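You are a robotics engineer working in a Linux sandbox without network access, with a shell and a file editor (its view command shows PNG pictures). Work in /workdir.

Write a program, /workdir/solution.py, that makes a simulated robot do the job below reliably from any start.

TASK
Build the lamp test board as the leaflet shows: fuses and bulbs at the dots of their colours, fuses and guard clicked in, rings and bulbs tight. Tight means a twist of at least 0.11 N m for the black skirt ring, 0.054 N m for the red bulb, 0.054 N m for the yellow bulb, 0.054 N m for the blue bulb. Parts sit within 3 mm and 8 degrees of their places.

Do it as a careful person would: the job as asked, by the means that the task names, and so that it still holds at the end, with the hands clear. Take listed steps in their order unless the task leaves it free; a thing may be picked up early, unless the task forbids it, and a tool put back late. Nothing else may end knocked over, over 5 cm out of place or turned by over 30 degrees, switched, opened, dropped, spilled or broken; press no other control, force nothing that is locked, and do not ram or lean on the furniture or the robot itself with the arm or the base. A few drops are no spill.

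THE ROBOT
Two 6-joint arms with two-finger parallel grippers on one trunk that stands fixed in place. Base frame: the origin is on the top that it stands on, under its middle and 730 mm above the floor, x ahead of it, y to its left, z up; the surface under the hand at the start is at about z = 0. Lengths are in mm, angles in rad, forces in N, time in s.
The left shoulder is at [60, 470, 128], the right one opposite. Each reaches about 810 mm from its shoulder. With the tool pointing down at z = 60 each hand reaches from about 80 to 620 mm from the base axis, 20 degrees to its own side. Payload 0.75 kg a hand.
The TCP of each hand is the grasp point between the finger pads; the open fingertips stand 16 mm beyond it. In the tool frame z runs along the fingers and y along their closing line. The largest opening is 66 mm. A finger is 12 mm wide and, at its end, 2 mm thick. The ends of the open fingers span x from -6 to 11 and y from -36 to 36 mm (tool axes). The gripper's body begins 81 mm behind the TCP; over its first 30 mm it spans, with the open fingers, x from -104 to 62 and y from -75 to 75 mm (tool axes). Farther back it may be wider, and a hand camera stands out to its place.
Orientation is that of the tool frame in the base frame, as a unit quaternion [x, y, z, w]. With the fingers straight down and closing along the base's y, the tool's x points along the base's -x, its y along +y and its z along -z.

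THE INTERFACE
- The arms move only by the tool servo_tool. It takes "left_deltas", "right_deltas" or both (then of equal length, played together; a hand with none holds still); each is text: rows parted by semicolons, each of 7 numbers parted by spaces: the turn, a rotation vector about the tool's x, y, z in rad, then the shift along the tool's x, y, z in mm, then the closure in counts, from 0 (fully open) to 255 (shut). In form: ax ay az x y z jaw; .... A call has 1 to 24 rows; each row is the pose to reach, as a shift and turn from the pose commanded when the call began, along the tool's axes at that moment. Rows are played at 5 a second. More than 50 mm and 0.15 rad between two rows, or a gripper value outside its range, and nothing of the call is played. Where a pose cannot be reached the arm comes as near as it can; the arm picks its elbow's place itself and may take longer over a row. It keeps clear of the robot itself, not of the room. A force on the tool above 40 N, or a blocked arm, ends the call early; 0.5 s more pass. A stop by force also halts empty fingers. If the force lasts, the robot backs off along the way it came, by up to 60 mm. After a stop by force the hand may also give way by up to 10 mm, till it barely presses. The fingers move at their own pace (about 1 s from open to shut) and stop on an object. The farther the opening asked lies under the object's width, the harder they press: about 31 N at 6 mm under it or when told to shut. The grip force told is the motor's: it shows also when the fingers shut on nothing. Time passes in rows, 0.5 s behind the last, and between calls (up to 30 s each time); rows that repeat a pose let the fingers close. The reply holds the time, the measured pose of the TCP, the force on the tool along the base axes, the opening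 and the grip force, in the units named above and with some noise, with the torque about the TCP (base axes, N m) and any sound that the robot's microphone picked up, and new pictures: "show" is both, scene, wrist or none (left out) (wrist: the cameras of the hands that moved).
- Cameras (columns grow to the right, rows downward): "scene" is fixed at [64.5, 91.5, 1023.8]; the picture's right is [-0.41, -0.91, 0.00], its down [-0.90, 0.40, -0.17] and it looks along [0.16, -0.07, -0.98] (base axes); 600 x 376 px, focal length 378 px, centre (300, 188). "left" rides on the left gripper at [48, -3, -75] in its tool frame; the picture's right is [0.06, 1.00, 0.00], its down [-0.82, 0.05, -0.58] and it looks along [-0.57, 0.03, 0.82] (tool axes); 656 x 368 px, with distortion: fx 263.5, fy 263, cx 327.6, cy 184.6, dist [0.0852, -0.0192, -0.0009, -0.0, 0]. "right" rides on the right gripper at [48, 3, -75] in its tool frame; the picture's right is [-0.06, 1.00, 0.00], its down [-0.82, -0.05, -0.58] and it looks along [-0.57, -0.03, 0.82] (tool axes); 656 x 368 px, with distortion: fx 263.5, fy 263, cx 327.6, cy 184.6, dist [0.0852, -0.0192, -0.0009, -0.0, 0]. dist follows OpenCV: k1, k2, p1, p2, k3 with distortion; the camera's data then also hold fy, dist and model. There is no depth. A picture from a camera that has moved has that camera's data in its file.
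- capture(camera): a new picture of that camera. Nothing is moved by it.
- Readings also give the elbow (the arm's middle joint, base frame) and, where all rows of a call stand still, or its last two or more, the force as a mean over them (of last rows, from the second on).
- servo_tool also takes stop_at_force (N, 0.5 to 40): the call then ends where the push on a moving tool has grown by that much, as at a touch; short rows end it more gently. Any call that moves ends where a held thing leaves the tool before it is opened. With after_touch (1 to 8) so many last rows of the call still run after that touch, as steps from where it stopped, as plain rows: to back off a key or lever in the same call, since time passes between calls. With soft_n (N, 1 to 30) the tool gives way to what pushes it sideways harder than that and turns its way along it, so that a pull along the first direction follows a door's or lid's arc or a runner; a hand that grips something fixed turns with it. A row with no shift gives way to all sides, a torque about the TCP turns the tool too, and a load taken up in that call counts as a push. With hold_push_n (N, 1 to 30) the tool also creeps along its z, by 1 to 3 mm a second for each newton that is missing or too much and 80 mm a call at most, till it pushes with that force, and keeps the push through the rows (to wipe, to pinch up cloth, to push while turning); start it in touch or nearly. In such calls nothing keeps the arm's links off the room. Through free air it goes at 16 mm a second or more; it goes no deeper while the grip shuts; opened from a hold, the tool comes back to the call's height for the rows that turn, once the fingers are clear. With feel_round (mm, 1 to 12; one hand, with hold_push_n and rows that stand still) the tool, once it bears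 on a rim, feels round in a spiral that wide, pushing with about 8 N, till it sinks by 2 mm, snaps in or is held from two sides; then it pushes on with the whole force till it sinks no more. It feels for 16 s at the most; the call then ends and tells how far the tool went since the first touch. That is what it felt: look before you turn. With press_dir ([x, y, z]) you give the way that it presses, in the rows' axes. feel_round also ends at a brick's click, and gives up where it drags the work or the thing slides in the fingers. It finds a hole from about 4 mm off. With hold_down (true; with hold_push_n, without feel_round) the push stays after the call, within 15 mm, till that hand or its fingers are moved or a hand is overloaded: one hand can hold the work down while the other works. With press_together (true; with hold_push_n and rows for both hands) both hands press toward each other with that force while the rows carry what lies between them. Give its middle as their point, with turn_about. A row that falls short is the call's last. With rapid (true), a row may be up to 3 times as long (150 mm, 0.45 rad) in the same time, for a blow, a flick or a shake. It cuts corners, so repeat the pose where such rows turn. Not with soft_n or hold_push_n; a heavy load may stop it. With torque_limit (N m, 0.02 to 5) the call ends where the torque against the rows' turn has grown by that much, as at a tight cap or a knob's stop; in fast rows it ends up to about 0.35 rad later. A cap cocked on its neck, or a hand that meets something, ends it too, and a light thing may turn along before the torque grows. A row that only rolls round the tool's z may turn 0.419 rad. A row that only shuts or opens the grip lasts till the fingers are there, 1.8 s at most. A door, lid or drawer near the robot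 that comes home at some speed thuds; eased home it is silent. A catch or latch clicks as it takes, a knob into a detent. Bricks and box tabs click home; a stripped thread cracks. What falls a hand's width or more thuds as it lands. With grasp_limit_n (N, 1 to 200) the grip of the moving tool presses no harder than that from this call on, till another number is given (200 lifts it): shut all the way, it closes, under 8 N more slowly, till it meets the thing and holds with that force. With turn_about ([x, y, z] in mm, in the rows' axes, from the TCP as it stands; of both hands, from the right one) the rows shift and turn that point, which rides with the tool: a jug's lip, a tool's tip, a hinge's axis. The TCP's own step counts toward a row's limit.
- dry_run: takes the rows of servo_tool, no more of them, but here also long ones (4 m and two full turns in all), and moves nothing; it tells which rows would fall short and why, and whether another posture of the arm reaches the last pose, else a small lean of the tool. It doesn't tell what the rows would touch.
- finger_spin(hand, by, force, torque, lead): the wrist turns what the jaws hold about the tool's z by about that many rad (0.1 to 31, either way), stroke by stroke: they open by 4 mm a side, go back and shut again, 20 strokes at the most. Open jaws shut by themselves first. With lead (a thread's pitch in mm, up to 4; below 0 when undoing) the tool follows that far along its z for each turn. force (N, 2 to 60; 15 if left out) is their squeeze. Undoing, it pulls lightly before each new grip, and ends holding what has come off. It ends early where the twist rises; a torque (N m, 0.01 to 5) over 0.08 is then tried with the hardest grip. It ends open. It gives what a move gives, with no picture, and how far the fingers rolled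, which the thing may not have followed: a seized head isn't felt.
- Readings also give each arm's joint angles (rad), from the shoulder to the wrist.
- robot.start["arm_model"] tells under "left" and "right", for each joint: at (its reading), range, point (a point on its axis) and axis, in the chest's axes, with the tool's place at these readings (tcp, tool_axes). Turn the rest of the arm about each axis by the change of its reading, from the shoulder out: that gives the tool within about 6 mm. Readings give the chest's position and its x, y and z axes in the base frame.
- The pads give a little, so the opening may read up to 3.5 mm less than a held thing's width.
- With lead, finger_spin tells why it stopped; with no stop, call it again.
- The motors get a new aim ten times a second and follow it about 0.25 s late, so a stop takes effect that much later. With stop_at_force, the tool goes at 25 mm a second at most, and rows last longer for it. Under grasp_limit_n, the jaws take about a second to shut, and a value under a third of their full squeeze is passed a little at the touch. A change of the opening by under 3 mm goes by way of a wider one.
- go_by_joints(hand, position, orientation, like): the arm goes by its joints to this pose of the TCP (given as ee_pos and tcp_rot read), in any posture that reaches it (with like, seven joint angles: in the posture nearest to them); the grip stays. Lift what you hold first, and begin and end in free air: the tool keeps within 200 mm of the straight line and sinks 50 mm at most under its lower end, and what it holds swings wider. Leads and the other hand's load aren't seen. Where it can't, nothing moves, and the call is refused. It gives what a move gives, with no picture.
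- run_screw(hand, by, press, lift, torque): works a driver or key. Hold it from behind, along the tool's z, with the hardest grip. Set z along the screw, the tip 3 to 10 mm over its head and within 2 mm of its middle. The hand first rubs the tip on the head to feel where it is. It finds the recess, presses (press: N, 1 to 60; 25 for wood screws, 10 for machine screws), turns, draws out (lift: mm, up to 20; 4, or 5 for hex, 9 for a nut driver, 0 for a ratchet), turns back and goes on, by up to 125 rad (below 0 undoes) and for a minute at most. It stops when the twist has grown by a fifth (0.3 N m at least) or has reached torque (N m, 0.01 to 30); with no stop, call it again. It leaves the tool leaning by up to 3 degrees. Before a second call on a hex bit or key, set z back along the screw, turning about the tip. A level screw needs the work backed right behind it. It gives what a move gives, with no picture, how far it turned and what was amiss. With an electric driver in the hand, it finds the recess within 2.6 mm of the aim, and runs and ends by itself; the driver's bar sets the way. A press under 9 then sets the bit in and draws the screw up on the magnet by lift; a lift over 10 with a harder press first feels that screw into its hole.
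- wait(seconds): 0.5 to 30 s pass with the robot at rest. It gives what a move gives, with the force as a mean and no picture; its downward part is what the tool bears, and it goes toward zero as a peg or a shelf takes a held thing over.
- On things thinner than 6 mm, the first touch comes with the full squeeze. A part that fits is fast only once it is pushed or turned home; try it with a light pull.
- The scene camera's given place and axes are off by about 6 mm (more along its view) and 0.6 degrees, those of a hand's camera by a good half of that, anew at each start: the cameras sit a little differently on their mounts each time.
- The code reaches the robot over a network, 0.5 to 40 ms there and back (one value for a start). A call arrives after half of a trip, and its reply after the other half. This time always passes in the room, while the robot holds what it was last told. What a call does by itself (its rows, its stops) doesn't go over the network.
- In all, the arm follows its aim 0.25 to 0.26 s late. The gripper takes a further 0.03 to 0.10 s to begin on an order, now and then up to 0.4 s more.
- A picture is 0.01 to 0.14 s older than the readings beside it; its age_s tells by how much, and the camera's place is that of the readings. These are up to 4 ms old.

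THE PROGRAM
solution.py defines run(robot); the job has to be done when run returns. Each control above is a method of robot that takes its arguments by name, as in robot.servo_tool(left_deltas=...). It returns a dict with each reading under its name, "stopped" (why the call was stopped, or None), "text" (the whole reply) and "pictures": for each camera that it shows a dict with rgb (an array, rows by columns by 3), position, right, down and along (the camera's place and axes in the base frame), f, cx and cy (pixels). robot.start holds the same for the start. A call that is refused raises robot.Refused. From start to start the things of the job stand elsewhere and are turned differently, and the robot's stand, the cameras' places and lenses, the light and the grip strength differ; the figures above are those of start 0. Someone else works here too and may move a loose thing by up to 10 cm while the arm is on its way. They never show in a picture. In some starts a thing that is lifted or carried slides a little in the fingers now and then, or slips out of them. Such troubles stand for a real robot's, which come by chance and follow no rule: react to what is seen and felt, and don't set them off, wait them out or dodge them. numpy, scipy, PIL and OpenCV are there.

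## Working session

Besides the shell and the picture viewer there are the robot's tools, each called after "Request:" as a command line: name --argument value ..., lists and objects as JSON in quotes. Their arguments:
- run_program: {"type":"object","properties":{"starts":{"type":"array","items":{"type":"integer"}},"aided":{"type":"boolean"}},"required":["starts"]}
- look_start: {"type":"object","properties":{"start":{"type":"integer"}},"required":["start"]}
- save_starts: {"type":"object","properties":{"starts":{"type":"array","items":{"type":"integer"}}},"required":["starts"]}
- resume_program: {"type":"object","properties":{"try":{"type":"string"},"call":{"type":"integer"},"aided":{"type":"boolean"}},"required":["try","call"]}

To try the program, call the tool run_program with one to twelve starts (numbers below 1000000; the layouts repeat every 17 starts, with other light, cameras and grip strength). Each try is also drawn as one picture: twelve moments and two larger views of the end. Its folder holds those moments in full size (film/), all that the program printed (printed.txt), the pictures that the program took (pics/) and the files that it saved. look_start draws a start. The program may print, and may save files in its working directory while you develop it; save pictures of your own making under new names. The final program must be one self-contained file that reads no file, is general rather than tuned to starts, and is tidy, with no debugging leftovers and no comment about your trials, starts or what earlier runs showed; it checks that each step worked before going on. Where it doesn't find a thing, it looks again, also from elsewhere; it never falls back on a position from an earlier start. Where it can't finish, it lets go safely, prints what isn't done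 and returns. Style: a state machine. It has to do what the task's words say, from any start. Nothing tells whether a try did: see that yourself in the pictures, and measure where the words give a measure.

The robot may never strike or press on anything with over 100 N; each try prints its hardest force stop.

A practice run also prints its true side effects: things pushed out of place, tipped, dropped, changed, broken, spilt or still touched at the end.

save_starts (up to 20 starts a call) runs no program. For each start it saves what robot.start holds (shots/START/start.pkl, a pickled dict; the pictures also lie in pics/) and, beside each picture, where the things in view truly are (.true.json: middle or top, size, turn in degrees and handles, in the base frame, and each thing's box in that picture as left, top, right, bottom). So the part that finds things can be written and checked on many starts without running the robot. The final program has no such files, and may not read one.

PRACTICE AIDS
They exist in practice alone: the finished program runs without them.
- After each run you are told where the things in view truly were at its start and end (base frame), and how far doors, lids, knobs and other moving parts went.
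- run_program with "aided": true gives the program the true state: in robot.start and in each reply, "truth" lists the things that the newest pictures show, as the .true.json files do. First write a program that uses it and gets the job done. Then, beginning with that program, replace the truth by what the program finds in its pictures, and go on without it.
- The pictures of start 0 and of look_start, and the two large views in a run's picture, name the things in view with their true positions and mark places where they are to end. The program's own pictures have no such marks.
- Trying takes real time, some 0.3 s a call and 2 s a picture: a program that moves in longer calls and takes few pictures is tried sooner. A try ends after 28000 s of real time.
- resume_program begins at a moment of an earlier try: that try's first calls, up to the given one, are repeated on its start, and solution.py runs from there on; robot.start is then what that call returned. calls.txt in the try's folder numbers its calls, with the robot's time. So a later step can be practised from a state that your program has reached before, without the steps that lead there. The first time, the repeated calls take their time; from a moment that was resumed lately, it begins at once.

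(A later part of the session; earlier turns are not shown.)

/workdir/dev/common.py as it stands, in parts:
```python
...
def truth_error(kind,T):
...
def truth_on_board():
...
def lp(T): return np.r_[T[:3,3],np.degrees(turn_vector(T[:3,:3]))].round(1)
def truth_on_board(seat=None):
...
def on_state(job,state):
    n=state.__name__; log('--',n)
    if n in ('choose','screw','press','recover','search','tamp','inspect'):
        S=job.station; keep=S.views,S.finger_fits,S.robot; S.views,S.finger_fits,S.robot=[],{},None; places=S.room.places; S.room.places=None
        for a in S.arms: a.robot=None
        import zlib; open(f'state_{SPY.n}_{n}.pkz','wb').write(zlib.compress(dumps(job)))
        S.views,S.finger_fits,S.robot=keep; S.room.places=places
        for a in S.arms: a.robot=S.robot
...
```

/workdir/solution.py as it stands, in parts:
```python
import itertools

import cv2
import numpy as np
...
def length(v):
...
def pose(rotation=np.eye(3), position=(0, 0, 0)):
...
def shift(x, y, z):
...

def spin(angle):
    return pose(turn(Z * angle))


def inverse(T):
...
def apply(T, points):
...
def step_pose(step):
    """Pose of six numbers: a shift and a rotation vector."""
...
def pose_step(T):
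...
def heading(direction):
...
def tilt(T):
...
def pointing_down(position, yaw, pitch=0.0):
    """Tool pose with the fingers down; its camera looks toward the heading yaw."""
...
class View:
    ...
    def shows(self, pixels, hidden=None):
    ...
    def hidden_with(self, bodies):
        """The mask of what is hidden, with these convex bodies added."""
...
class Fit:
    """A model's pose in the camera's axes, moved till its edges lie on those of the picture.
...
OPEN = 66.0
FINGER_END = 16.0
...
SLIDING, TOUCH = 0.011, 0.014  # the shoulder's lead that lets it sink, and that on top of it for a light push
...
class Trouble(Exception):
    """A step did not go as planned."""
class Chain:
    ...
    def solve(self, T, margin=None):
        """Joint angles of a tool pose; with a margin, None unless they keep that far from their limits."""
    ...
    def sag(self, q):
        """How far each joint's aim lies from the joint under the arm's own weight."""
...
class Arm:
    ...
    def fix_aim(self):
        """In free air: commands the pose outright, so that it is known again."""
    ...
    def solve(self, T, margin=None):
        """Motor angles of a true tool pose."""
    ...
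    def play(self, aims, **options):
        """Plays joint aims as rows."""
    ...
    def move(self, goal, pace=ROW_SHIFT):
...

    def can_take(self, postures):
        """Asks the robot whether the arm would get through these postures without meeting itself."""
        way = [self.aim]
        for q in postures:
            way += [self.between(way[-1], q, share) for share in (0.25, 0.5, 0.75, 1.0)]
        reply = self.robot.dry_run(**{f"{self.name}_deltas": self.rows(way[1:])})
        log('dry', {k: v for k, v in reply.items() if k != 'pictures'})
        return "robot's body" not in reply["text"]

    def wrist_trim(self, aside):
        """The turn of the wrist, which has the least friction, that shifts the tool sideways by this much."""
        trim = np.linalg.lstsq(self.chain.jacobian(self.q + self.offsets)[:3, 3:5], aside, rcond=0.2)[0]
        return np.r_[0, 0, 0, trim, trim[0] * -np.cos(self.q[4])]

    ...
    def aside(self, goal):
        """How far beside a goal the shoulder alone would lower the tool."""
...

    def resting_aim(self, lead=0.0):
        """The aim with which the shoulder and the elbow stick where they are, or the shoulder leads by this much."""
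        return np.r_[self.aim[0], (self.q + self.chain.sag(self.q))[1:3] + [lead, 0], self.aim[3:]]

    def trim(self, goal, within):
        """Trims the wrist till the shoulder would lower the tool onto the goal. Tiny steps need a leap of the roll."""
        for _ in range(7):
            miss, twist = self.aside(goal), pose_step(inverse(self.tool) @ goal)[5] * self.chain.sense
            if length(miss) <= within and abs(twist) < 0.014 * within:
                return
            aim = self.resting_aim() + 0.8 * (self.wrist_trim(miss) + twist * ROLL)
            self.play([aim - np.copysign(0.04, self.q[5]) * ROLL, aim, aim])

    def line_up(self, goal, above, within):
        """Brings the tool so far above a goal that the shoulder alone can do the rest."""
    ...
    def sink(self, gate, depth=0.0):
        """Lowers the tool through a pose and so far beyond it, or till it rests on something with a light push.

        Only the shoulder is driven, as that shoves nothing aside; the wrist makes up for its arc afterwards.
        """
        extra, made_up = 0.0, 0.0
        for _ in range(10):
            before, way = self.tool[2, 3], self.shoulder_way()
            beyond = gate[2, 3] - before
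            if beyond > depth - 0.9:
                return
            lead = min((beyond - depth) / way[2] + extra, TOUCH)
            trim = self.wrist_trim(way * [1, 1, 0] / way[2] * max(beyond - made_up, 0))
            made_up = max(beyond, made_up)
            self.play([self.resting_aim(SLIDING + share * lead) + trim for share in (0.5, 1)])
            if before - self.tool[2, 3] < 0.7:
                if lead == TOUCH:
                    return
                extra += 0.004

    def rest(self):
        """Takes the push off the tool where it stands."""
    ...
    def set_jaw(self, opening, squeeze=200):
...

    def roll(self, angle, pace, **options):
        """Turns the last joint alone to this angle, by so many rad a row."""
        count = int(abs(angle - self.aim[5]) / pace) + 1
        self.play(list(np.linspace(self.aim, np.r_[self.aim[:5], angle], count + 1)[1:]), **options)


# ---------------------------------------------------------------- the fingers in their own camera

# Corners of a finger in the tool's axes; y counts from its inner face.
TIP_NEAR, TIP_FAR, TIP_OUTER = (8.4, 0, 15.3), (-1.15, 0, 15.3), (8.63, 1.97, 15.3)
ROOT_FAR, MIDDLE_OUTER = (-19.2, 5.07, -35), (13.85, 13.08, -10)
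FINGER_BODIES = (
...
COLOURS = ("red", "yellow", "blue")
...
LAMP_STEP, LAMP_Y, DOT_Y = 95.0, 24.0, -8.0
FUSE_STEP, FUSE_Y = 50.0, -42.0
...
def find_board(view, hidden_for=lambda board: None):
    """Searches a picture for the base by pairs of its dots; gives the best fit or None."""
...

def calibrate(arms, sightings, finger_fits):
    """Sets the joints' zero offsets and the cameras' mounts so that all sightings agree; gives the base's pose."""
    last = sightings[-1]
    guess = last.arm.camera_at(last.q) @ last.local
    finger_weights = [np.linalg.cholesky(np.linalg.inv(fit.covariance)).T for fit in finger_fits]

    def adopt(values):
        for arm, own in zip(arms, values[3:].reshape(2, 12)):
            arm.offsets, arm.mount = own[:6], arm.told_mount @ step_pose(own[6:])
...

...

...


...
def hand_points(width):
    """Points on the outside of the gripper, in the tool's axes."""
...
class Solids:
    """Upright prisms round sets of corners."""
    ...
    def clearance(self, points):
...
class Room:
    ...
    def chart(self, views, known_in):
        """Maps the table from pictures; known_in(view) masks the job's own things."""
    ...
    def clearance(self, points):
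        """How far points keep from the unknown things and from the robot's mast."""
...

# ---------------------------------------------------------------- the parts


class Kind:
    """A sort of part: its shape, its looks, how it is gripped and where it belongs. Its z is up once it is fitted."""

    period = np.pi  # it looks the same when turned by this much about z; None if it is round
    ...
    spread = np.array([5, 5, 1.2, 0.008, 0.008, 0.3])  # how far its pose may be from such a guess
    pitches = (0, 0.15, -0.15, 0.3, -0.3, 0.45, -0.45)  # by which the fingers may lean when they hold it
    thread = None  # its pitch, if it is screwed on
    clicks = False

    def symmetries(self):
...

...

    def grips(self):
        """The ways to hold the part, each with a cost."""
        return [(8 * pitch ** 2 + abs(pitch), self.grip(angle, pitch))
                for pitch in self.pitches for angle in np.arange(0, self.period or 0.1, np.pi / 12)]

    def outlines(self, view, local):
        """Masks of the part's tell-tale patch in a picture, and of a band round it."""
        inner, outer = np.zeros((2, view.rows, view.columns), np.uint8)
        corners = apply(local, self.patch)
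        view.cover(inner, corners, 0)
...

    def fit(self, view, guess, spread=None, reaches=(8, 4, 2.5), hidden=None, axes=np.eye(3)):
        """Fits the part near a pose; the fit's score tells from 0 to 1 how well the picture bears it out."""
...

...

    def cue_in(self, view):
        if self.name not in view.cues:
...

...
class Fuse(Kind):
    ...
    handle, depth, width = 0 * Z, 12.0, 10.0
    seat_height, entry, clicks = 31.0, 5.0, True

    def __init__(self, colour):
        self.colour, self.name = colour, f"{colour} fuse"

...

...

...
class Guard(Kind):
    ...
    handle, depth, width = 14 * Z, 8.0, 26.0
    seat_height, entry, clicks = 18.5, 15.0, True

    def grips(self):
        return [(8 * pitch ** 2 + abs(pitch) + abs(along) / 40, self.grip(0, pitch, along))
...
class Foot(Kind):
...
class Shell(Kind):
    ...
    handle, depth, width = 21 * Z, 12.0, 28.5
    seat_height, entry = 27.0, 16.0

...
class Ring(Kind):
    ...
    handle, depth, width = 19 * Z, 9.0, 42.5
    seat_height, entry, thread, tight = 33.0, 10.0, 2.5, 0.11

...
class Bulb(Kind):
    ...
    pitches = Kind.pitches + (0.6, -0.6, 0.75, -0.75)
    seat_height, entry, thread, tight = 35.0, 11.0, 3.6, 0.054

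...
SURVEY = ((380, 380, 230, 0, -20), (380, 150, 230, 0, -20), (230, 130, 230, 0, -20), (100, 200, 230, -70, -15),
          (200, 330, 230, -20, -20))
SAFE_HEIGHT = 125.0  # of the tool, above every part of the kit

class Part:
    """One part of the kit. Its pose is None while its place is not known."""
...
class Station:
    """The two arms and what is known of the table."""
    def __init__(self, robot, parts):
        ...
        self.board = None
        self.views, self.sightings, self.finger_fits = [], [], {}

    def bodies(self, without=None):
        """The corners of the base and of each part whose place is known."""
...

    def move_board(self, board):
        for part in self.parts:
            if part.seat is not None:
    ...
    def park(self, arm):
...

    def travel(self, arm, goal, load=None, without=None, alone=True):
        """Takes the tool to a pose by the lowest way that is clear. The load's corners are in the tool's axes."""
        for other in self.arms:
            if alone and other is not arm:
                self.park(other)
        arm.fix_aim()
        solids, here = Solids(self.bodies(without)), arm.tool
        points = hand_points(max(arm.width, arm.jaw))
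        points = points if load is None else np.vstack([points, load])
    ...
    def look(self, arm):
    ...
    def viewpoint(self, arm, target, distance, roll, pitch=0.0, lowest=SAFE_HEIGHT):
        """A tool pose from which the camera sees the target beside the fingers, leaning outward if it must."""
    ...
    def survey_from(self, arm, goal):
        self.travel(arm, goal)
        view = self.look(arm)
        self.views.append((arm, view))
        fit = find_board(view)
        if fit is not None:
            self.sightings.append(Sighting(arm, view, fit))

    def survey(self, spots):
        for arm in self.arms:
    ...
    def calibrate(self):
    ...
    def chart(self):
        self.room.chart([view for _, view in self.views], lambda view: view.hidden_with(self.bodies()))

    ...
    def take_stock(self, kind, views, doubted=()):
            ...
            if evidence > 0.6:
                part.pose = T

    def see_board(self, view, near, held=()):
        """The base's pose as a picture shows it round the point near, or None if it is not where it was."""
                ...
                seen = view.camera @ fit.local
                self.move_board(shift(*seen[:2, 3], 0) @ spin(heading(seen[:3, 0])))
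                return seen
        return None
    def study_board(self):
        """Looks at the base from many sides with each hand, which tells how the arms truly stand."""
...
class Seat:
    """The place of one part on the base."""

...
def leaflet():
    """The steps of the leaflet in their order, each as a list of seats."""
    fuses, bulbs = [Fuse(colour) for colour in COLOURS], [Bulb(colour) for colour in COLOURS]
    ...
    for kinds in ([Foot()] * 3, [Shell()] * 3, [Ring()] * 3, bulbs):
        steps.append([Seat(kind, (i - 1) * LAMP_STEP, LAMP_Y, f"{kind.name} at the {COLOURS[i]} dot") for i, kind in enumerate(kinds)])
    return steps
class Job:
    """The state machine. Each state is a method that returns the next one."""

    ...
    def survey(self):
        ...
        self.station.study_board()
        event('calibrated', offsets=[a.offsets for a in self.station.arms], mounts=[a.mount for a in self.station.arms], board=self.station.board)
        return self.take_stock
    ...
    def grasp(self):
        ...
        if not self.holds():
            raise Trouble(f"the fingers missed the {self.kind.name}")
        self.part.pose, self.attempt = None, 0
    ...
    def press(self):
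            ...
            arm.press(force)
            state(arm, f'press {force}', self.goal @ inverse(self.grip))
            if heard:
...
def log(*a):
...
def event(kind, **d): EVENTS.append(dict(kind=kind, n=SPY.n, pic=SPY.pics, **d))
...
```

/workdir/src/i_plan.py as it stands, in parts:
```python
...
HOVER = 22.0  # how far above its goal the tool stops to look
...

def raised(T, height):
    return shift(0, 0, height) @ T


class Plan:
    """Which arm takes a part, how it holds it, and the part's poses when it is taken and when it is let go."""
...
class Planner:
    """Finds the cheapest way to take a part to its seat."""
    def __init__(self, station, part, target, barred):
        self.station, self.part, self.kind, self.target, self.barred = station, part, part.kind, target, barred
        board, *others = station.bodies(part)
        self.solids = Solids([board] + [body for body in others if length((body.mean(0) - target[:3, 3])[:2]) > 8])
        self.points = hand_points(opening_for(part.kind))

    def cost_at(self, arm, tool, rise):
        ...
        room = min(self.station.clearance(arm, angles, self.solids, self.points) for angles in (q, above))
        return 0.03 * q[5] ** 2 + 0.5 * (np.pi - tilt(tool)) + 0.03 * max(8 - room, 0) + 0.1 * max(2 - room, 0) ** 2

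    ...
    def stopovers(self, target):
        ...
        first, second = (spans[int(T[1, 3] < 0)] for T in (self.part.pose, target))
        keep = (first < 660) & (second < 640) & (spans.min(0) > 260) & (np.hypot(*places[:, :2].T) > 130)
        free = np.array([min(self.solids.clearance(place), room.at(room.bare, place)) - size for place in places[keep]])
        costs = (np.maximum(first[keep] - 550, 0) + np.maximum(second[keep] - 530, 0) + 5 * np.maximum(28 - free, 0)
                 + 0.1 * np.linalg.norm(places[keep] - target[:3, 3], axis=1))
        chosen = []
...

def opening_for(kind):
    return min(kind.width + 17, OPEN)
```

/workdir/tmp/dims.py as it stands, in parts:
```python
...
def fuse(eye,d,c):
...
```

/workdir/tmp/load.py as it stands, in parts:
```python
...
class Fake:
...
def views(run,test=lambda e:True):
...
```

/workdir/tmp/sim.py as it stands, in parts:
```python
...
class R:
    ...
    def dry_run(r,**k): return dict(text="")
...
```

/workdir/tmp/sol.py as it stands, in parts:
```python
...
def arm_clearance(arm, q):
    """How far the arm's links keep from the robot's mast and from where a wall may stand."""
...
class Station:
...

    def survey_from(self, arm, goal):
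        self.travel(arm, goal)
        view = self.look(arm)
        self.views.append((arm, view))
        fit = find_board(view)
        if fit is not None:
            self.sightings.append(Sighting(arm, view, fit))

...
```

```bash
cd /workdir && python3 - <<'E'
import re
def sub(f,a,b,n=1):
    s=open(f).read(); assert s.count(a)>=1,(f,a); open(f,'w').write(s.replace(a,b) if n==0 else s.replace(a,b,n))
open('tmp/ed.py','w').write('''def sub(f,a,b,n=1):
    f='/workdir/'+f if '/' in f else __import__('glob').glob(f'/workdir/src/{f}_*.py')[0]
    s=open(f).read(); assert s.count(a)>=1,(f,a); assert n==0 or s.count(a)==1,('many',f,a); open(f,'w').write(s.replace(a,b))
def between(f,a,b,new):
    f='/workdir/'+f if '/' in f else __import__('glob').glob(f'/workdir/src/{f}_*.py')[0]
    s=open(f).read(); i=s.index(a); j=s.index(b,i+1) if b else len(s); open(f,'w').write(s[:i]+new+s[j:])
''')
E
cat > tmp/e1.py <<'E'
from ed import *
sub('a','import itertools\n','import itertools\nimport re\n')
between('c','    def can_take(','    def wrist_trim(','''    def can_take(self, postures):
        """Asks the robot which of these neighbouring postures the arm can take without meeting the robot itself."""
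        home = self.solve(pointing_down((260, 250 * self.side, 200), -0.8 * self.side))
        way = [self.between(self.aim, home, 0.5), home, self.between(home, postures[0], 0.5)]
        reply = self.robot.dry_run(**{f"{self.name}_deltas": self.rows(way + list(postures))})
        short = re.search(r"fall short: row ([\\d, ]+)", reply["text"])
        #D if short: log('  dry', reply['text'])
        rows = [int(row) for row in re.findall(r"\\d+", short[1])] if short else []
        return np.array([len(way) + index + 1 not in rows for index in range(len(postures))])

''')
between('c','    def resting_aim(','    def trim(','''    def resting_aim(self):
        """The aim with which the shoulder and the elbow stick where they are."""
        return np.r_[self.aim[0], (self.q + self.chain.sag(self.q))[1:3], self.aim[3:]]

    def sinking_aim(self, lead):
        """The aim with which the shoulder sinks by this angle or pushes, while the elbow is only braced."""
        return self.resting_aim() + [0, SLIDING + lead, 0.4 * lead, 0, 0, 0]

''')
sub('c','self.resting_aim(SLIDING + share * lead) + trim','self.sinking_aim(share * lead) + trim')
between('c','    def roll(',None,'''    def roll(self, angle, pace, **options):
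        """Turns the last joint alone to this angle, by so many rad a row; tells whether the torque stopped it."""
        count = int(abs(angle - self.aim[5]) / pace) + 1
        try:
            self.play(list(np.linspace(self.aim, np.r_[self.aim[:5], angle], count + 1)[1:]), **options)
        except Trouble:
            if "torque" not in (self.stopped or ""):
                raise
            self.aim = self.q
        return bool(self.stopped)
''')
sub('g','''    pitches = (0, 0.15, -0.15, 0.3, -0.3, 0.45, -0.45)  # by which the fingers may lean when they hold it
    thread = None  # its pitch, if it is screwed on
''','''    pitches = (0, 0.15, -0.15, 0.3, -0.3, 0.45, -0.45)  # by which the fingers may lean when they hold it
    sunk = -np.inf  # up to which height its seat hides it
    thread = None
''')
sub('g','''class Kind:''','''def lean_cost(pitch):
    return 4 * pitch ** 2 + 0.5 * abs(pitch)


class Thread:
    """How a part is screwed on: mm a turn, turns, the twist that is tight, the squeeze for it and the seat's play in rad."""

    def __init__(self, pitch, turns, tight, squeeze, play):
        self.pitch, self.angle, self.tight, self.squeeze, self.play = pitch, 2 * np.pi * turns, tight, squeeze, play

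    def advance(self, turned):
        return self.pitch * min(turned, self.angle) / (2 * np.pi)


class Kind:''')
sub('g','8 * pitch ** 2 + abs(pitch)','lean_cost(pitch)',0)
sub('g','seat_height, entry, thread, tight = 33.0, 10.0, 2.5, 0.11','seat_height, entry = 33.0, 10.0\n    thread = Thread(pitch=2.0, turns=2.0, tight=0.11, squeeze=13.0, play=0.0)')
sub('g','seat_height, entry, thread, tight = 35.0, 11.0, 3.6, 0.054','seat_height, entry, sunk = 35.5, 11.0, 27.0\n    thread = Thread(pitch=3.6, turns=1.5, tight=0.054, squeeze=8.0, play=0.16)')
sub('g','seat_height, entry = 27.0, 16.0','seat_height, entry, sunk = 27.0, 16.0, 17.0')
between('g','    def fit(self, view, guess','    def cue_in(','''    def fit(self, view, guess, spread=None, reaches=(8, 4, 2.5), hidden=None, axes=np.eye(3), above=-np.inf):
        """Fits the part near a pose; the fit's score tells from 0 to 1 how well the picture bears it out."""
        def edges_for(eye):
            edges = self.edges(eye)
            return edges[edges.points[:, 2] > above]

        pivot = pose(axes, apply(guess, self.middle))
        local, back = inverse(view.camera) @ pivot, inverse(pivot) @ guess
        hidden, spread = view.hidden if hidden is None else hidden, self.spread if spread is None else spread
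        fit = Fit(view, edges_for, lambda values: local @ step_pose(values) @ back, spread, reaches, hidden)
        fit.pose, fit.score = view.camera @ fit.local, 0.0
        if fit.support > 0.3 and abs(fit.values[2]) < 2.5 * spread[2] + 2:
            cue = self.cue_in(view)
            inner, outer = (cue[mask & (hidden == 0)] for mask in self.outlines(view, fit.local, above))
            contrast = inner.sum() / max(len(inner), 1) - 0.5 * outer.sum() / max(len(outer), 1)
            fit.score = fit.support * float(np.clip(contrast / self.contrast, 0, 1))
        return fit

    def refit(self, view, guess, hidden):
        """Fits the part from near by, where it was seen from afar. It may lean on something."""
        fits = [self.fit(view, guess, None, reaches, hidden) for reaches in NEAR_AND_FAR]
        best = max(fits, key=lambda fit: fit.score)
        if best.score < 0.75:
            leaning = max((self.fit(view, guess, LEANING, reaches, hidden) for reaches in NEAR_AND_FAR), key=lambda fit: fit.score)
            if leaning.score > best.score + 0.1:
                return leaning
        return best

''')
sub('g','def outlines(self, view, local):','def outlines(self, view, local, above):')
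sub('g','corners = apply(local, self.patch)','corners = apply(local, np.maximum(self.patch, (-np.inf, -np.inf, above)))')
sub('g','''- the parts

''','''- the parts

LEANING = np.array([6, 6, 6, 0.2, 0.2, 0.3])  # how far a part that does not lie flat may be from a guess
NEAR_AND_FAR = ((8, 4, 2.5), (20, 8, 4, 2.5))  # pixels within which a fit seeks edges, round by round

''')
# planner
sub('i','return 0.03 * q[5] ** 2 + 0.5 * (np.pi - tilt(tool)) + 0.03 * max(8 - room, 0) + 0.1 * max(2 - room, 0) ** 2',
 'crowding = 0.03 * max(8 - room, 0) + 0.1 * max(2 - room, 0) ** 2\n        return stretch_cost(q) + 0.03 * q[5] ** 2 + 0.5 * (np.pi - tilt(tool)) + crowding')
sub('i','''class Plan:''','''def opening_for(kind):
    return min(kind.width + 17, OPEN)


def stretch_cost(q):
    """An arm that is nearly straight lands less exactly."""
    return 2.0 * max(1.45 - q[2], 0) ** 2


def solids_beside(station, part, place):
    """The base and the other parts, but for those that are stacked at this place."""
    board, *others = station.bodies(part)
    return Solids([board] + [body for body in others if length((body.mean(0) - place)[:2]) > 8])


class Plan:''')
sub('i','''        board, *others = station.bodies(part)
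        self.solids = Solids([board] + [body for body in others if length((body.mean(0) - target[:3, 3])[:2]) > 8])
''','''        self.solids = solids_beside(station, part, target[:3, 3])
''')
sub('i','''(np.hypot(*places[:, :2].T) > 130)
''','''(np.hypot(*places[:, :2].T) > 130)
        for kind, T in self.station.finds:
            keep &= np.linalg.norm(places - T[:3, 3], axis=1) > kind.rack + size * (kind.rack > 0)
''')
between('i','''def opening_for(kind):
    return min(kind.width + 17, OPEN)
''' ,'def stretch_cost','''def opening_for(kind):
    return min(kind.width + 17, OPEN)


''')
s=open('/workdir/src/i_plan.py').read(); i=s.rindex('def opening_for'); open('/workdir/src/i_plan.py','w').write(s[:i]+'''class Sweep:
    """The longest clockwise stroke that an arm's last joint can make with open fingers round a seated part."""

    ROLLS = np.linspace(-2.6, 2.6, 21)

    def __init__(self, station, arm, part):
        self.arm, self.first, self.span = arm, 0.0, 0.0
        centre = apply(part.pose, part.kind.handle) + (part.kind.depth - 6) * Z
        if arm.solve(self.tool_at(centre), 0.03) is None:
            return
        solids, points = solids_beside(station, part, centre), hand_points(OPEN)
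        postures = [arm.solve(self.tool_at(centre, roll)) for roll in self.ROLLS]
        free = arm.can_take(postures) & [station.clearance(arm, q, solids, points) > 0 for q in postures]
        for is_free, run in itertools.groupby(zip(free, self.ROLLS), key=lambda pair: pair[0]):
            rolls = [roll for _, roll in run]
            if is_free and rolls[-1] - rolls[0] > self.span:
                self.first, self.span = rolls[0], rolls[-1] - rolls[0]

    def tool_at(self, centre, roll=None):
        """The upright tool at a place, as it stands at the begin of a stroke or at another roll."""
        arm = self.arm
        q = arm.solve(pointing_down(centre, 0.0))
        q[5] = (self.first if roll is None else roll) * arm.chain.sense
        return arm.chain.tool(q + arm.offsets)
''')
sub('g','''    sunk = -np.inf''','''    rack = 0.0  # how far a wooden rack, which looks like bare table, may reach round where it is found
    sunk = -np.inf''')
sub('g','''    seat_height, entry, clicks = 31.0, 5.0, True
''','''    seat_height, entry, clicks = 31.0, 5.0, True
    rack = 65.0
''')
sub('g','''    seat_height, entry, sunk = 35.5, 11.0, 27.0
''','''    seat_height, entry, sunk = 35.5, 11.0, 27.0
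    rack = 75.0
''')
# station
sub('h','''        self.views, self.sightings, self.finger_fits = [], [], {}
''','''        self.views, self.sightings, self.finger_fits = [], [], {}
        self.finds = []  # each kind and pose in which a part was found
''')
sub('h','''        self.room.chart([view for _, view in self.views], lambda view: view.hidden_with(self.bodies()))''',
'''        #D if not self.views: return
        known = self.bodies()[:1] + [apply(T, kind.corners) for kind, T in self.finds]
        self.room.chart([view for _, view in self.views], lambda view: view.hidden_with(known))''')
sub('h','''                part.pose = T
''','''                part.pose = T
                self.finds.append((kind, T))
''')
sub('h','''    def travel(self, arm, goal, load=None, without=None, alone=True):
        """Takes the tool to a pose by the lowest way that is clear. The load's corners are in the tool's axes."""
        for other in self.arms:
            if alone and other is not arm:
                self.park(other)
        arm.fix_aim()
        solids, here = Solids(self.bodies(without)), arm.tool
''','''    def make_way_for(self, arm):
        self.park(next(other for other in self.arms if other is not arm))

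    def travel(self, arm, goal, load=None, alone=True):
        """Takes the tool to a pose by the lowest way that is clear. The load's corners are in the tool's axes."""
        if alone:
            self.make_way_for(arm)
        arm.fix_aim()
        solids, here = Solids(self.bodies()), arm.tool
''')
sub('h','''        self.travel(arm, goal)
        view = self.look(arm)
        self.views.append((arm, view))
''','''        try:
            self.travel(arm, goal)
        except Trouble:
            arm.move(raised(arm.tool, 30))
        view = self.look(arm)
        self.views.append((arm, view))
''')
between('h','    def survey(self','    def calibrate(','''    def rounds(self, spots, arms=None):
        """Each arm with each of these poses to look from."""
        return [(arm, pointing_down((x, y * arm.side, z), np.radians(yaw * arm.side), np.radians(pitch)))
                for arm in arms or self.arms for x, y, z, yaw, pitch in spots]

''')
sub('h','''SAFE_HEIGHT =''','''SECOND_SURVEY = ((440, 300, 220, 50, 10), (420, 120, 200, -60, 10), (300, 60, 200, 30, -10), (170, 90, 220, -110, -10),
                 (120, 260, 220, -150, -10), (300, 300, 260, -100, -15))
SAFE_HEIGHT =''')
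sub('i','''def raised(T, height):
    return shift(0, 0, height) @ T


''','')
sub('a','''def spin(angle):''','''def raised(T, height):
    return shift(0, 0, height) @ T


def spin(angle):''')
sub('h','''                self.move_board(shift(*seen[:2, 3], 0) @ spin(heading(seen[:3, 0])))
''','''                self.move_board(seen)
''')
sub('h','''    def move_board(self, board):
''','''    def move_board(self, seen):
        board = shift(*seen[:2, 3], 0) @ spin(heading(seen[:3, 0]))
''')
E
cd tmp && python3 e1.py && cd .. && cat > src/j_job.py <<'E'
from i_plan import *

# ---------------------------------------------------------------- the job

NUDGES = ((0, 0), (0, 0), (0, 0), (1, 0), (-1, 0), (0, 1), (0, -1))  # mm, for the tries at putting a part in
MOST_TRIES, MOST_TROUBLES = 16, 40


class Seat:
    """The place of one part on the base."""

    def __init__(self, kind, x, y, name):
        self.kind, self.name = kind, name
        self.pose = shift(x, y, kind.seat_height)
        self.done, self.tries = False, 0


def leaflet():
    """The steps of the leaflet in their order, each as a list of seats."""
    fuses, bulbs = [Fuse(colour) for colour in COLOURS], [Bulb(colour) for colour in COLOURS]
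    steps = [[Seat(fuse, (i - 1) * FUSE_STEP, FUSE_Y, fuse.name) for i, fuse in enumerate(fuses)],
             [Seat(Guard(), 0, FUSE_Y, "guard")]]
    for kinds in ([Foot()] * 3, [Shell()] * 3, [Ring()] * 3, bulbs):
        steps.append([Seat(kind, (i - 1) * LAMP_STEP, LAMP_Y, f"{kind.name} at the {COLOURS[i]} dot") for i, kind in enumerate(kinds)])
    return steps


class Job:
    """The state machine. Each state is a method that returns the next one."""

    def __init__(self, robot):
        self.steps = leaflet()
        self.seats = [seat for step in self.steps for seat in step]
        self.station = Station(robot, [Part(seat.kind) for seat in self.seats])
        self.barred, self.doubted, self.troubles = [], [], 0
        self.seat = self.part = self.plan = self.arm = self.sweep = None
        self.grip = None  # the pose of the held part in the tool's axes
        self.goal = None  # where the part is to go, as the last picture showed it
        self.lost_at = None
        self.drifts, self.snaps, self.tamped = [], 0, False
        self.turned, self.drag, self.stalls = 0.0, 0.0, 0

    def run(self, state=None):
        state = state or self.survey
        while state is not None:
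            #D on_state(self, state)
            try:
                state = state()
            except (Trouble, self.station.robot.Refused) as trouble:
                #D log('TROUBLE', trouble)
                self.troubles += 1
                state = self.recover if self.troubles < MOST_TROUBLES and state != self.finish else self.report

    @property
    def kind(self):
        return self.seat.kind

    @property
    def load(self):
        return None if self.grip is None else apply(self.grip, self.kind.corners)

    def holds(self):
        return abs(self.arm.width - self.kind.width + 1) < 3

    def clicked(self):
        return self.arm.snaps > self.snaps

    # -------- finding things

    def survey(self):
        station = self.station
        for spots in (SURVEY, SECOND_SURVEY):
            for arm, goal in station.rounds(spots):
                station.survey_from(arm, goal)
            if station.sightings:
                station.study_board()
                #D event('calibrated', offsets=[a.offsets for a in self.station.arms], mounts=[a.mount for a in self.station.arms], board=self.station.board)
                return self.take_stock
        return self.finish

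    def take_stock(self):
        station = self.station
        for seat in sorted(self.seats[::-1], key=lambda seat: isinstance(seat.kind, Guard)):
            station.take_stock(seat.kind, [view for _, view in station.views])
        station.chart()
        return self.choose

    def lookouts(self, place, arms=None):
        """Arms and poses from which to look for a thing: first over its last place, then all round."""
        station = self.station
        near = [] if place is None else [(self.arm, station.viewpoint(self.arm, place, 280, roll)) for roll in (0.0, 2.0, -2.0)]
        return [(arm, goal) for arm, goal in near + station.rounds(SURVEY + SECOND_SURVEY, arms) if goal is not None]

    def search(self):
        station = self.station
        for arm, goal in self.lookouts(self.lost_at):
            station.travel(arm, goal)
            station.take_stock(self.kind, [station.look(arm)], self.doubted)
            if self.part.pose is not None:
                station.chart()
                break
        else:
            self.doubted = []
            self.seat.tries += 5
        self.lost_at = None
        return self.choose

    def find_base(self):
        station = self.station
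        on_board = [apply(inverse(station.board) @ part.pose, part.kind.corners) for part in station.parts if part.seat]
        for arm, goal in self.lookouts(station.board[:3, 3], [self.arm]):
            station.travel(arm, goal, self.load)
            view = station.look(arm)
            held = [] if self.grip is None else [apply(arm.tool, self.load)]
            fit = find_board(view, lambda board: view.hidden_with(held + [apply(board, body) for body in on_board]))
            if fit is not None:
                station.move_board(view.camera @ fit.local)
                return self.check if self.grip is None else self.put_back
        return self.finish

    def see_seat(self, view):
        """The seat's pose as a picture shows it, or None if the base is not where it was."""
        held = [] if self.grip is None else [apply(self.arm.tool, self.load)]
        board = self.station.see_board(view, self.seat.pose[:3, 3], held)
        return None if board is None else board @ self.seat.pose

    def see_held(self, view, above=-np.inf):
        arm, fits = self.arm, []
        for spread, reaches in (([2, 1, 2, 0.02, 0.06, 0.06], (12, 4, 2.5)), ([5, 1, 5, 0.02, 0.25, 0.15], (26, 10, 4, 2.5))):
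            fits.append(self.kind.fit(view, arm.tool @ self.grip, np.array(spread), reaches, axes=arm.tool[:3, :3], above=above))
            if fits[0].support > 0.75:
                break
        fit = fits[-1] if fits[-1].support > fits[0].support + 0.08 else fits[0]
        #D log('  held', fit.score, fit.support, fits.index(fit), fit.values[:3], np.degrees(fit.values[3:]), 'handle', apply(inverse(arm.tool) @ fit.pose, self.kind.handle))
        if fit.support > 0.6:
            self.grip = inverse(arm.tool) @ fit.pose

    # -------- taking a part to its seat

    def choose(self):
        station = self.station
        seats = next((step for step in ([seat for seat in step if not seat.done] for step in self.steps) if step), None)
        if seats is None:
            return self.finish
        options = []
        for kind in dict.fromkeys(seat.kind for seat in seats):
            like_seats = sorted((seat for seat in seats if seat.kind is kind), key=lambda seat: (station.board @ seat.pose)[1, 3])
            parts = sorted((part for part in station.parts if part.kind is kind and part.seat is None),
                           key=lambda part: 0.0 if part.pose is None else part.pose[1, 3])
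            options += [(Plan() if part.pose is None else Planner(station, part, station.board @ seat.pose, self.barred).plan(),
                         seat, part) for seat, part in zip(like_seats, parts)]
        self.plan, self.seat, self.part = min(options, key=lambda option: option[0].cost)
        self.seat.tries += 1
        if self.seat.tries > MOST_TRIES:
            return self.finish
        if self.plan.arm is None:
            self.part.pose, self.barred = None, []
            return self.search
        self.arm = self.plan.arm
        #D log('PLAN', self.seat.name, self.plan.cost, self.arm.name, self.plan.final, lp(self.plan.source), lp(self.plan.target), lp(self.plan.grip))
        return self.approach

    def rise_over(self, T, tool):
        """How far the tool must rise for its fingers to hover over the part in this pose."""
        return apply(T, self.kind.corners)[:, 2].max() + FINGER_END + HOVER - tool[2, 3]

    def approach(self):
        station, arm, kind, plan = self.station, self.arm, self.kind, self.plan
        station.make_way_for(arm)
        for T in (plan.target, plan.source):
            tool = T @ inverse(plan.grip)
            if not arm.can_take([arm.solve(raised(tool, height)) for height in (50, 25, -4)]).all():
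                self.barred.append((arm, tool))
                self.seat.tries -= 0.75
                return self.choose
        arm.jaw = opening_for(kind)
        station.travel(arm, raised(tool, self.rise_over(plan.source, tool)))
        view = station.look(arm)
        fit = kind.refit(view, plan.source, view.hidden)
        #D log('  seen', fit.score, fit.share, lp(inverse(plan.source) @ fit.pose), truth_error(kind, fit.pose))
        if fit.score < 0.55:
            self.lost_at, self.part.pose = self.part.middle, None
            self.doubted.append(self.lost_at)
            return self.search
        self.part.pose = fit.pose
        step = pose_step(inverse(plan.source) @ fit.pose)
        if length(step[:3]) > 10 or length(step[3:]) > 0.3:
            return self.choose
        plan.source = fit.pose
        return self.grasp

    def grasp(self):
        arm = self.arm
        tool = self.part.pose @ inverse(self.plan.grip)
        arm.line_up(tool, 3.0, 1.0)
        arm.sink(tool)
        arm.rest()
        grip = inverse(arm.tool) @ self.part.pose
        #D state(arm, 'grasp', tool)
        arm.set_jaw(0)
        #D state(arm, 'closed', tool)
        if not self.holds():
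            raise Trouble(f"the fingers missed the {self.kind.name}")
        self.grip, self.part.pose = grip, None
        self.drifts, self.snaps, self.tamped, self.turned = [], arm.snaps, False, 0.0
        arm.move(raised(arm.tool, max(42 - apply(arm.tool, self.load)[:, 2].min(), 25)), 20.0)
        return self.carry

    def carry(self):
        self.goal = self.plan.target
        self.station.travel(self.arm, raised(self.goal @ inverse(self.grip), self.kind.entry + HOVER), self.load)
        return self.aim

    def put_back(self):
        self.plan.target, self.plan.final, self.drifts = self.plan.source, False, []
        return self.carry

    def aim(self):
        station = self.station
        view = station.look(self.arm)
        if not self.holds():
            raise Trouble(f"the {self.kind.name} has left the fingers")
        self.see_held(view)
        if self.plan.final:
            turn_in_seat = inverse(station.board @ self.seat.pose) @ self.plan.target
            seat = self.see_seat(view)
            if seat is None:
                return self.find_base
            self.goal, self.plan.target = seat @ turn_in_seat, station.board @ self.seat.pose @ turn_in_seat
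        return self.insert

    def insert(self):
        arm, kind = self.arm, self.kind
        nudge = np.r_[NUDGES[len(self.drifts)], 0] * (not kind.clicks) - sum(self.drifts) / (len(self.drifts) + 1)
        gate = shift(*nudge) @ raised(self.goal @ inverse(self.grip), kind.entry)
        arm.line_up(gate, 5.0, 0.6 if self.plan.final else 1.5)
        #D state(arm, 'lined', self.goal @ inverse(self.grip), arm.aside(gate))
        arm.sink(gate, kind.entry + 3)
        #D state(arm, 'sunk', self.goal @ inverse(self.grip))
        if not self.plan.final:
            return self.release
        miss = pose_step(inverse(self.goal) @ arm.tool @ self.grip)
        if kind.clicks:
            if self.clicked() or miss[2] < 8 and abs(miss[0]) < kind.end_play:
                return self.press
        else:
            if miss[2] < 3 and (miss[2] > 1.5 or length(miss[:2]) > 1.5):
                self.see_held(self.station.look(arm), kind.sunk)
                miss = pose_step(inverse(self.goal) @ arm.tool @ self.grip)
                #D log('  again', miss[:3], np.degrees(miss[3:]), truth_on_board(self.seat))
            if miss[2] < 3 and length(miss[3:5]) < 0.09:
                return self.release
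        self.drifts.append((arm.tool[:3, 3] - gate[:3, 3]) * [1, 1, 0])
        arm.rest()
        arm.move(raised(gate, HOVER), 20.0)
        return self.aim if len(self.drifts) < len(NUDGES) else self.put_back

    def press_home(self, forces, lowest):
        """Presses harder and harder, till once more after the click or till the tool is too low."""
        arm = self.arm
        for force in forces:
            heard = self.clicked()
            arm.press(force)
            #D log(f'  press {force}', arm.tool[2, 3] - lowest, arm.force)
            if heard or arm.tool[2, 3] < lowest:
                return

    def press(self):
        self.press_home((12, 17, 22), (self.goal @ inverse(self.grip))[2, 3] - 2)
        return self.release

    def release(self):
        arm, part = self.arm, self.part
        arm.rest()
        part.pose, self.grip = arm.tool @ self.grip, None
        part.seat = self.seat if self.plan.final else None
        arm.set_jaw(opening_for(self.kind))
        arm.move(raised(arm.tool, self.rise_over(part.pose, arm.tool)), 20.0)
        return self.check if self.plan.final else self.choose

    # -------- checking and fastening

    def views_of_seat(self):
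        station, arm = self.station, self.arm
        arm.jaw = OPEN
        place = (station.board @ self.seat.pose)[:3, 3]
        if length(arm.tool[:3, 3] - place) < 130:
            yield station.look(arm)
        for roll in (1.3, -1.3, 0.0):
            goal = station.viewpoint(arm, place, 150, roll)
            if goal is not None:
                station.travel(arm, goal)
                yield station.look(arm)

    def check(self):
        """Looks whether the part sits, if need be from several sides."""
        kind, part, fits = self.kind, self.part, []
        sunk = kind.thread.advance(self.turned) if kind.thread else 0.0
        for view in self.views_of_seat():
            seat = self.see_seat(view)
            if seat is None:
                continue
            self.goal = seat
            fit = kind.fit(view, raised(seat, -sunk), np.array([1, 1, 4, 0.03, 0.03, 0.1]), (14, 4, 2.5), above=kind.sunk)
            miss = pose_step(inverse(raised(seat, -sunk)) @ fit.pose)
            #D log('RESULT', self.seat.name, fit.score, miss[:3], np.degrees(miss[3:]), truth_on_board(self.seat))
            if fit.score > 0.55 and length(miss[:2]) < 3 and abs(miss[2]) < 2.8 and length(miss[3:5]) < 0.09:
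                part.pose = raised(self.station.board @ self.seat.pose, -sunk)
                if kind.clicks and not self.clicked() and not self.tamped:
                    return self.tamp
                return self.reach_round if kind.thread else self.tick_off
            fits.append(kind.refit(view, fit.pose, view.hidden))
        if not fits:
            return self.find_base
        best = max(fits, key=lambda fit: fit.score)
        if kind.clicks and self.clicked():
            return self.tick_off
        if kind.clicks and not self.tamped and length((best.pose - self.goal)[:2, 3]) < 1.5:
            return self.tamp
        part.seat, part.pose, self.lost_at = None, best.pose if best.score > 0.45 else None, self.goal[:3, 3]
        return self.search if part.pose is None else self.choose

    def tamp(self):
        """Presses a part that has not clicked with the tips of the shut fingers."""
        arm = self.arm
        self.tamped = True
        tool = self.plan.target @ inverse(self.plan.grip)
        top = apply(self.goal, self.kind.corners[:, 2].max() * Z)
        tool[:3, 3] = top - tool[:3, :3] @ (3.6, 0, FINGER_END)
        arm.jaw = self.kind.width * 0.3
        self.station.travel(arm, raised(tool, HOVER))
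        arm.line_up(raised(tool, 5), 5.0, 0.6)
        arm.sink(raised(tool, 5), 7)
        self.press_home((14, 22, 30), tool[2, 3] - 3)
        arm.rest()
        arm.move(raised(tool, HOVER), 20.0)
        return self.check

    def screwing_pose(self):
        kind = self.kind
        return self.sweep.tool_at(apply(self.goal, kind.handle) + (kind.depth - kind.thread.advance(self.turned)) * Z)

    def reach_round(self):
        """Brings a hand that has room to turn over the part that is to be screwed on."""
        station, sweeps = self.station, []
        for arm in sorted(station.arms, key=lambda arm: length(self.part.middle - arm.chain.shoulder)):
            station.make_way_for(arm)
            sweeps.append(Sweep(station, arm, self.part))
            if sweeps[-1].span > 1:
                break
        self.sweep = max(sweeps, key=lambda sweep: sweep.span)
        #D log('SWEEP', self.sweep.arm.name, self.sweep.first, self.sweep.span)
        if self.sweep.span == 0:
            return self.finish
        self.arm, self.drag, self.stalls = self.sweep.arm, 0.0, 0
        self.arm.jaw = OPEN
        tool = self.screwing_pose()
        station.travel(self.arm, raised(tool, self.rise_over(self.part.pose, tool)))
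        self.goal = self.see_seat(station.look(self.arm))
        return self.find_base if self.goal is None else self.screw

    def take_hold(self, squeeze):
        """Turns the open fingers back to the begin of the stroke and shuts them lightly, with a little push."""
        arm, tool = self.arm, self.screwing_pose()
        upright = pose(arm.tool[:3, :3], np.r_[tool[:2, 3], arm.tool[2, 3]])
        arm.trim(upright, 2.0)
        arm.roll(self.sweep.first * arm.chain.sense, 0.4)
        self.drag = max(self.drag, abs(arm.twist))
        if abs(arm.tool[2, 3] - tool[2, 3]) > 3:
            arm.line_up(tool, 0.0, 1.0)
        arm.trim(pose(tool[:3, :3], np.r_[tool[:2, 3], arm.tool[2, 3]]), 1.0)
        arm.rest()
        arm.set_jaw(self.kind.width + 4)
        arm.set_jaw(0, squeeze)
        if not self.holds():
            raise Trouble(f"the fingers missed the {self.kind.name}")
        arm.play([arm.sinking_aim(0.007)])

    def let_go(self):
        self.arm.set_jaw(OPEN)
        self.arm.rest()
        self.arm.fix_aim()

    def screw(self):
        """One stroke, which ends early where the twist rises."""
        arm, thread, sense = self.arm, self.kind.thread, self.arm.chain.sense
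        self.take_hold(thread.squeeze)
        begin = arm.q[5]
        stalled = arm.roll((self.sweep.first + self.sweep.span) * sense, 0.25, torque_limit=thread.tight * (1.25 + 0.25 * self.stalls))
        self.turned += abs(arm.q[5] - begin)
        stalled = stalled or -arm.twist > self.drag + 0.15
        #D state(arm, 'rolled', self.screwing_pose(), f'turned {self.turned:.2f} tw {arm.twist * 1000:.0f} drag {self.drag * 1000:.0f}')
        self.let_go()
        return self.tighten if stalled or self.turned > thread.angle + 3 * np.pi else self.screw

    def tighten(self):
        """Lets the fingers slip slowly round the part, which leaves it with the twist that the wrist then shows."""
        arm, thread, sense = self.arm, self.kind.thread, self.arm.chain.sense
        self.take_hold(thread.squeeze * (1 + 0.15 * self.stalls))
        arm.roll(arm.aim[5] + min(0.45, self.sweep.span) * sense, 0.05)
        twist = -arm.twist - self.drag
        #D state(arm, 'tightened', self.screwing_pose(), f'turned {self.turned:.2f} tw {arm.twist * 1000:.0f} drag {self.drag * 1000:.0f}')
        tight = twist > thread.tight + 0.08
        if tight and thread.play:
            arm.roll(arm.q[5] - thread.play / 2 * sense, 0.05)
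        self.let_go()
        self.stalls += 1
        if not tight and self.stalls < 6:
            self.turned += 0.45
            return self.screw
        arm.move(raised(arm.tool, self.rise_over(self.part.pose, arm.tool)), 20.0)
        return self.check_tight if tight else self.finish

    def check_tight(self):
        kind = self.kind
        view = self.station.look(self.arm)
        seat = self.see_seat(view)
        if seat is not None:
            home = raised(seat, -kind.thread.advance(np.inf))
            fit = kind.fit(view, home, np.array([1, 1, 4, 0.03, 0.03, 0.1]), (14, 4, 2.5), above=kind.sunk)
            #D log('TIGHT', self.seat.name, f'{self.turned:.2f}', fit.score, lp(inverse(home) @ fit.pose), truth_on_board(self.seat))
            self.part.pose = raised(self.station.board @ self.seat.pose, -kind.thread.advance(np.inf))
        return self.tick_off

    def tick_off(self):
        self.seat.done = True
        self.barred, self.doubted = [], []
        return self.choose

    # -------- trouble and the end

    def recover(self):
        """After a stop, a miss or a slip: gets the hand clear and goes on from what still holds."""
        arm, part = self.arm, self.part
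        if arm is None:
            return self.survey if self.station.board is None else self.choose
        if self.grip is not None and self.holds():
            arm.move(raised(arm.tool, 30), 20.0)
            self.barred.append((arm, self.plan.target @ inverse(self.plan.grip)))
            return self.carry if len(self.barred) % 3 else self.put_back
        dropped = self.grip is not None
        if dropped:
            self.lost_at, self.grip = arm.tool[:3, 3] * [1, 1, 0], None
        arm.set_jaw(OPEN if part.seat and self.kind.thread else opening_for(self.kind))
        arm.move(raised(arm.tool, np.clip(SAFE_HEIGHT + 20 - arm.tool[2, 3], 10, 70)), 20.0)
        if dropped:
            return self.search
        return self.check if part.seat and not self.seat.done else self.choose

    def finish(self):
        if self.grip is not None:
            self.seat.tries = MOST_TRIES
            return self.put_back
        for arm in sorted(self.station.arms, key=lambda arm: arm is not self.arm):
            self.station.park(arm)
        return self.report

    def report(self):
        undone = [seat.name for seat in self.seats if not seat.done]
        print("Not done: " + ", ".join(undone) if undone else "The lamp test board is built.")
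        return None


def run(robot):
    Job(robot).run()
E
cat > tmp/e2.py <<'E'
from ed import *
sub('g','''31.0, 5.0, True
''','''31.0, 5.0, True
    end_play = 1.0
''')
sub('g','''18.5, 15.0, True
''','''18.5, 15.0, True
    end_play = 3.0
''')
sub('dev/common.py',"('choose','screw','press','recover','search','tamp','inspect')","('choose','reach_round','recover','search','tamp','check','finish')")
E
cd tmp && python3 e2.py && cd .. && python3 build.py common && python3 -m pyflakes solution.py 2>&1 | head; time python3 tmp/sim.py 1500
```

```text
2118 lines
python3.13: No module named pyflakes
Not done: red fuse, yellow fuse, blue fuse, guard, cream foot at the red dot, cream foot at the yellow dot, cream foot at the blue dot, brass shell at the red dot, brass shell at the yellow dot, brass shell at the blue dot, black ring at the red dot, black ring at the yellow dot, black ring at the blue dot, red bulb at the red dot, yellow bulb at the yellow dot, blue bulb at the blue dot
[300. 300. 260.]
[260 p230 0s] stock red fuse
[263 p232 0s] stock red fuse
[265 p234 0s] stock red fuse
[267 p236 0s] stock red fuse
[269 p238 0s] stock red fuse
[271 p240 0s] stock red fuse
[273 p242 0s] stock red fuse
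[275 p244 0s] stock red fuse
[277 p246 0s] stock red fuse
[280 p248 0s] stock red fuse
[280 p248 0s] tight way -43.42 -45.42 [ 120. -260.  220.]
[282 p250 0s] stock red fuse
[282 p250 0s] tight way -46.40 -50.76 [ 300. -300.  260.]
[284 p252 0s] stock red fuse
[284 p252 0s] -- choose
[284 p252 0s] -- search
[287 p254 0s] stock red fuse
[289 p256 0s] stock red fuse
[291 p258 0s] stock red fuse
[293 p260 0s] stock red fuse
[295 p262 0s] stock red fuse
[297 p264 0s] stock red fuse
[299 p266 0s] stock red fuse
[301 p268 0s] stock red fuse
[304 p270 0s] stock red fuse
[304 p270 0s] tight way -43.24 -45.24 [120. 260. 220.]
[306 p272 0s] stock red fuse
[306 p272 0s] tight way -46.02 -50.29 [300. 300. 260.]
[308 p274 0s] stock red fuse
[311 p276 0s] stock red fuse
[313 p278 0s] stock red fuse
[315 p280 0s] stock red fuse
[317 p282 0s] stock red fuse
[319 p284 0s] stock red fuse
[321 p286 0s] stock red fuse
[323 p288 0s] stock red fuse
[325 p290 0s] stock red fuse
[328 p292 0s] stock red fuse
[328 p292 0s] tight way -43.42 -45.42 [ 120. -260.  220.]
[330 p294 0s] stock red fuse
[330 p294 0s] tight way -46.39 -50.75 [ 300. -300.  260.]
[332 p296 0s] stock red fuse
[332 p296 0s] -- choose
[332 p296 0s] -- finish
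[333 p296 0s] -- report
[333 p296 0s] real 56.41 cpu 56.64

real	0m57.015s
user	0m55.722s
sys	0m1.621s
```

```bash
cd /workdir && cat > tmp/e2.py <<'E'
from ed import *
sub('h','''    def survey_from(self, arm, goal):
        try:
            self.travel(arm, goal)
        except Trouble:
            arm.move(raised(arm.tool, 30))
        view = self.look(arm)
''','''    def look_from(self, arm, goal):
        """A picture from this pose, or from as near to it as the arm gets."""
        try:
            self.travel(arm, goal)
        except Trouble:
            arm.move(raised(arm.tool, 30))
        return self.look(arm)

    def survey_from(self, arm, goal):
        view = self.look_from(arm, goal)
''')
sub('h','(120, 260, 220, -150, -10), (300, 300, 260, -100, -15))','(90, 180, 200, -165, 0), (380, 470, 220, -70, 0))')
sub('j','''            station.travel(arm, goal)
            station.take_stock(self.kind, [station.look(arm)], self.doubted)''','''            arm.jaw = OPEN
            station.take_stock(self.kind, [station.look_from(arm, goal)], self.doubted)''')
sub('j','''                station.travel(arm, goal)
                yield station.look(arm)''','''                yield station.look_from(arm, goal)''')
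E
cd tmp && python3 e2.py && cd .. && cat > tmp/x.py <<'E'
from load import *
S=Station(Fake('runs/008_start4'),[])
for a,T in S.rounds(SURVEY+SECOND_SURVEY)[:11]:
    q=a.solve(T); print(T[:3,3],q,a.solve(T,.05) is not None,round(arm_clearance(a,q)),round(S.clearance(a,q,Solids([]))))
E
python3 tmp/x.py; python3 build.py common
```

```text
[380. 380. 230.] [0.23 0.13 1.44 0.08 1.91 0.24] True 89 89
[380. 150. 230.] [0.69 0.57 0.78 0.25 2.06 0.78] True 182 100
[230. 130. 230.] [0.96 0.19 1.36 0.29 1.79 0.99] True 127 100
[100. 200. 230.] [ 1.39 -0.12  1.72  0.04  1.8   0.17] True 45 45
[200. 330. 230.] [ 0.67 -0.32  1.94  0.11  1.85  0.34] True 21 21
[440. 300. 220.] [ 0.5   0.17  1.4  -0.17  1.55  1.38] True 104 100
[420. 120. 200.] [ 0.75  0.39  1.13  0.05  1.45 -0.3 ] True 158 100
[300.  60. 200.] [0.97 0.42 1.08 0.17 1.65 1.5 ] True 181 100
[170.  90. 220.] [ 1.34  0.22  1.32 -0.1   1.75 -0.59] True 108 87
[ 90. 180. 200.] [ 1.47 -0.22  1.9  -0.    1.46 -1.41] True 16 16
[380. 470. 220.] [-0.   -0.13  1.75 -0.    1.53 -1.22] True 80 80
2121 lines
```

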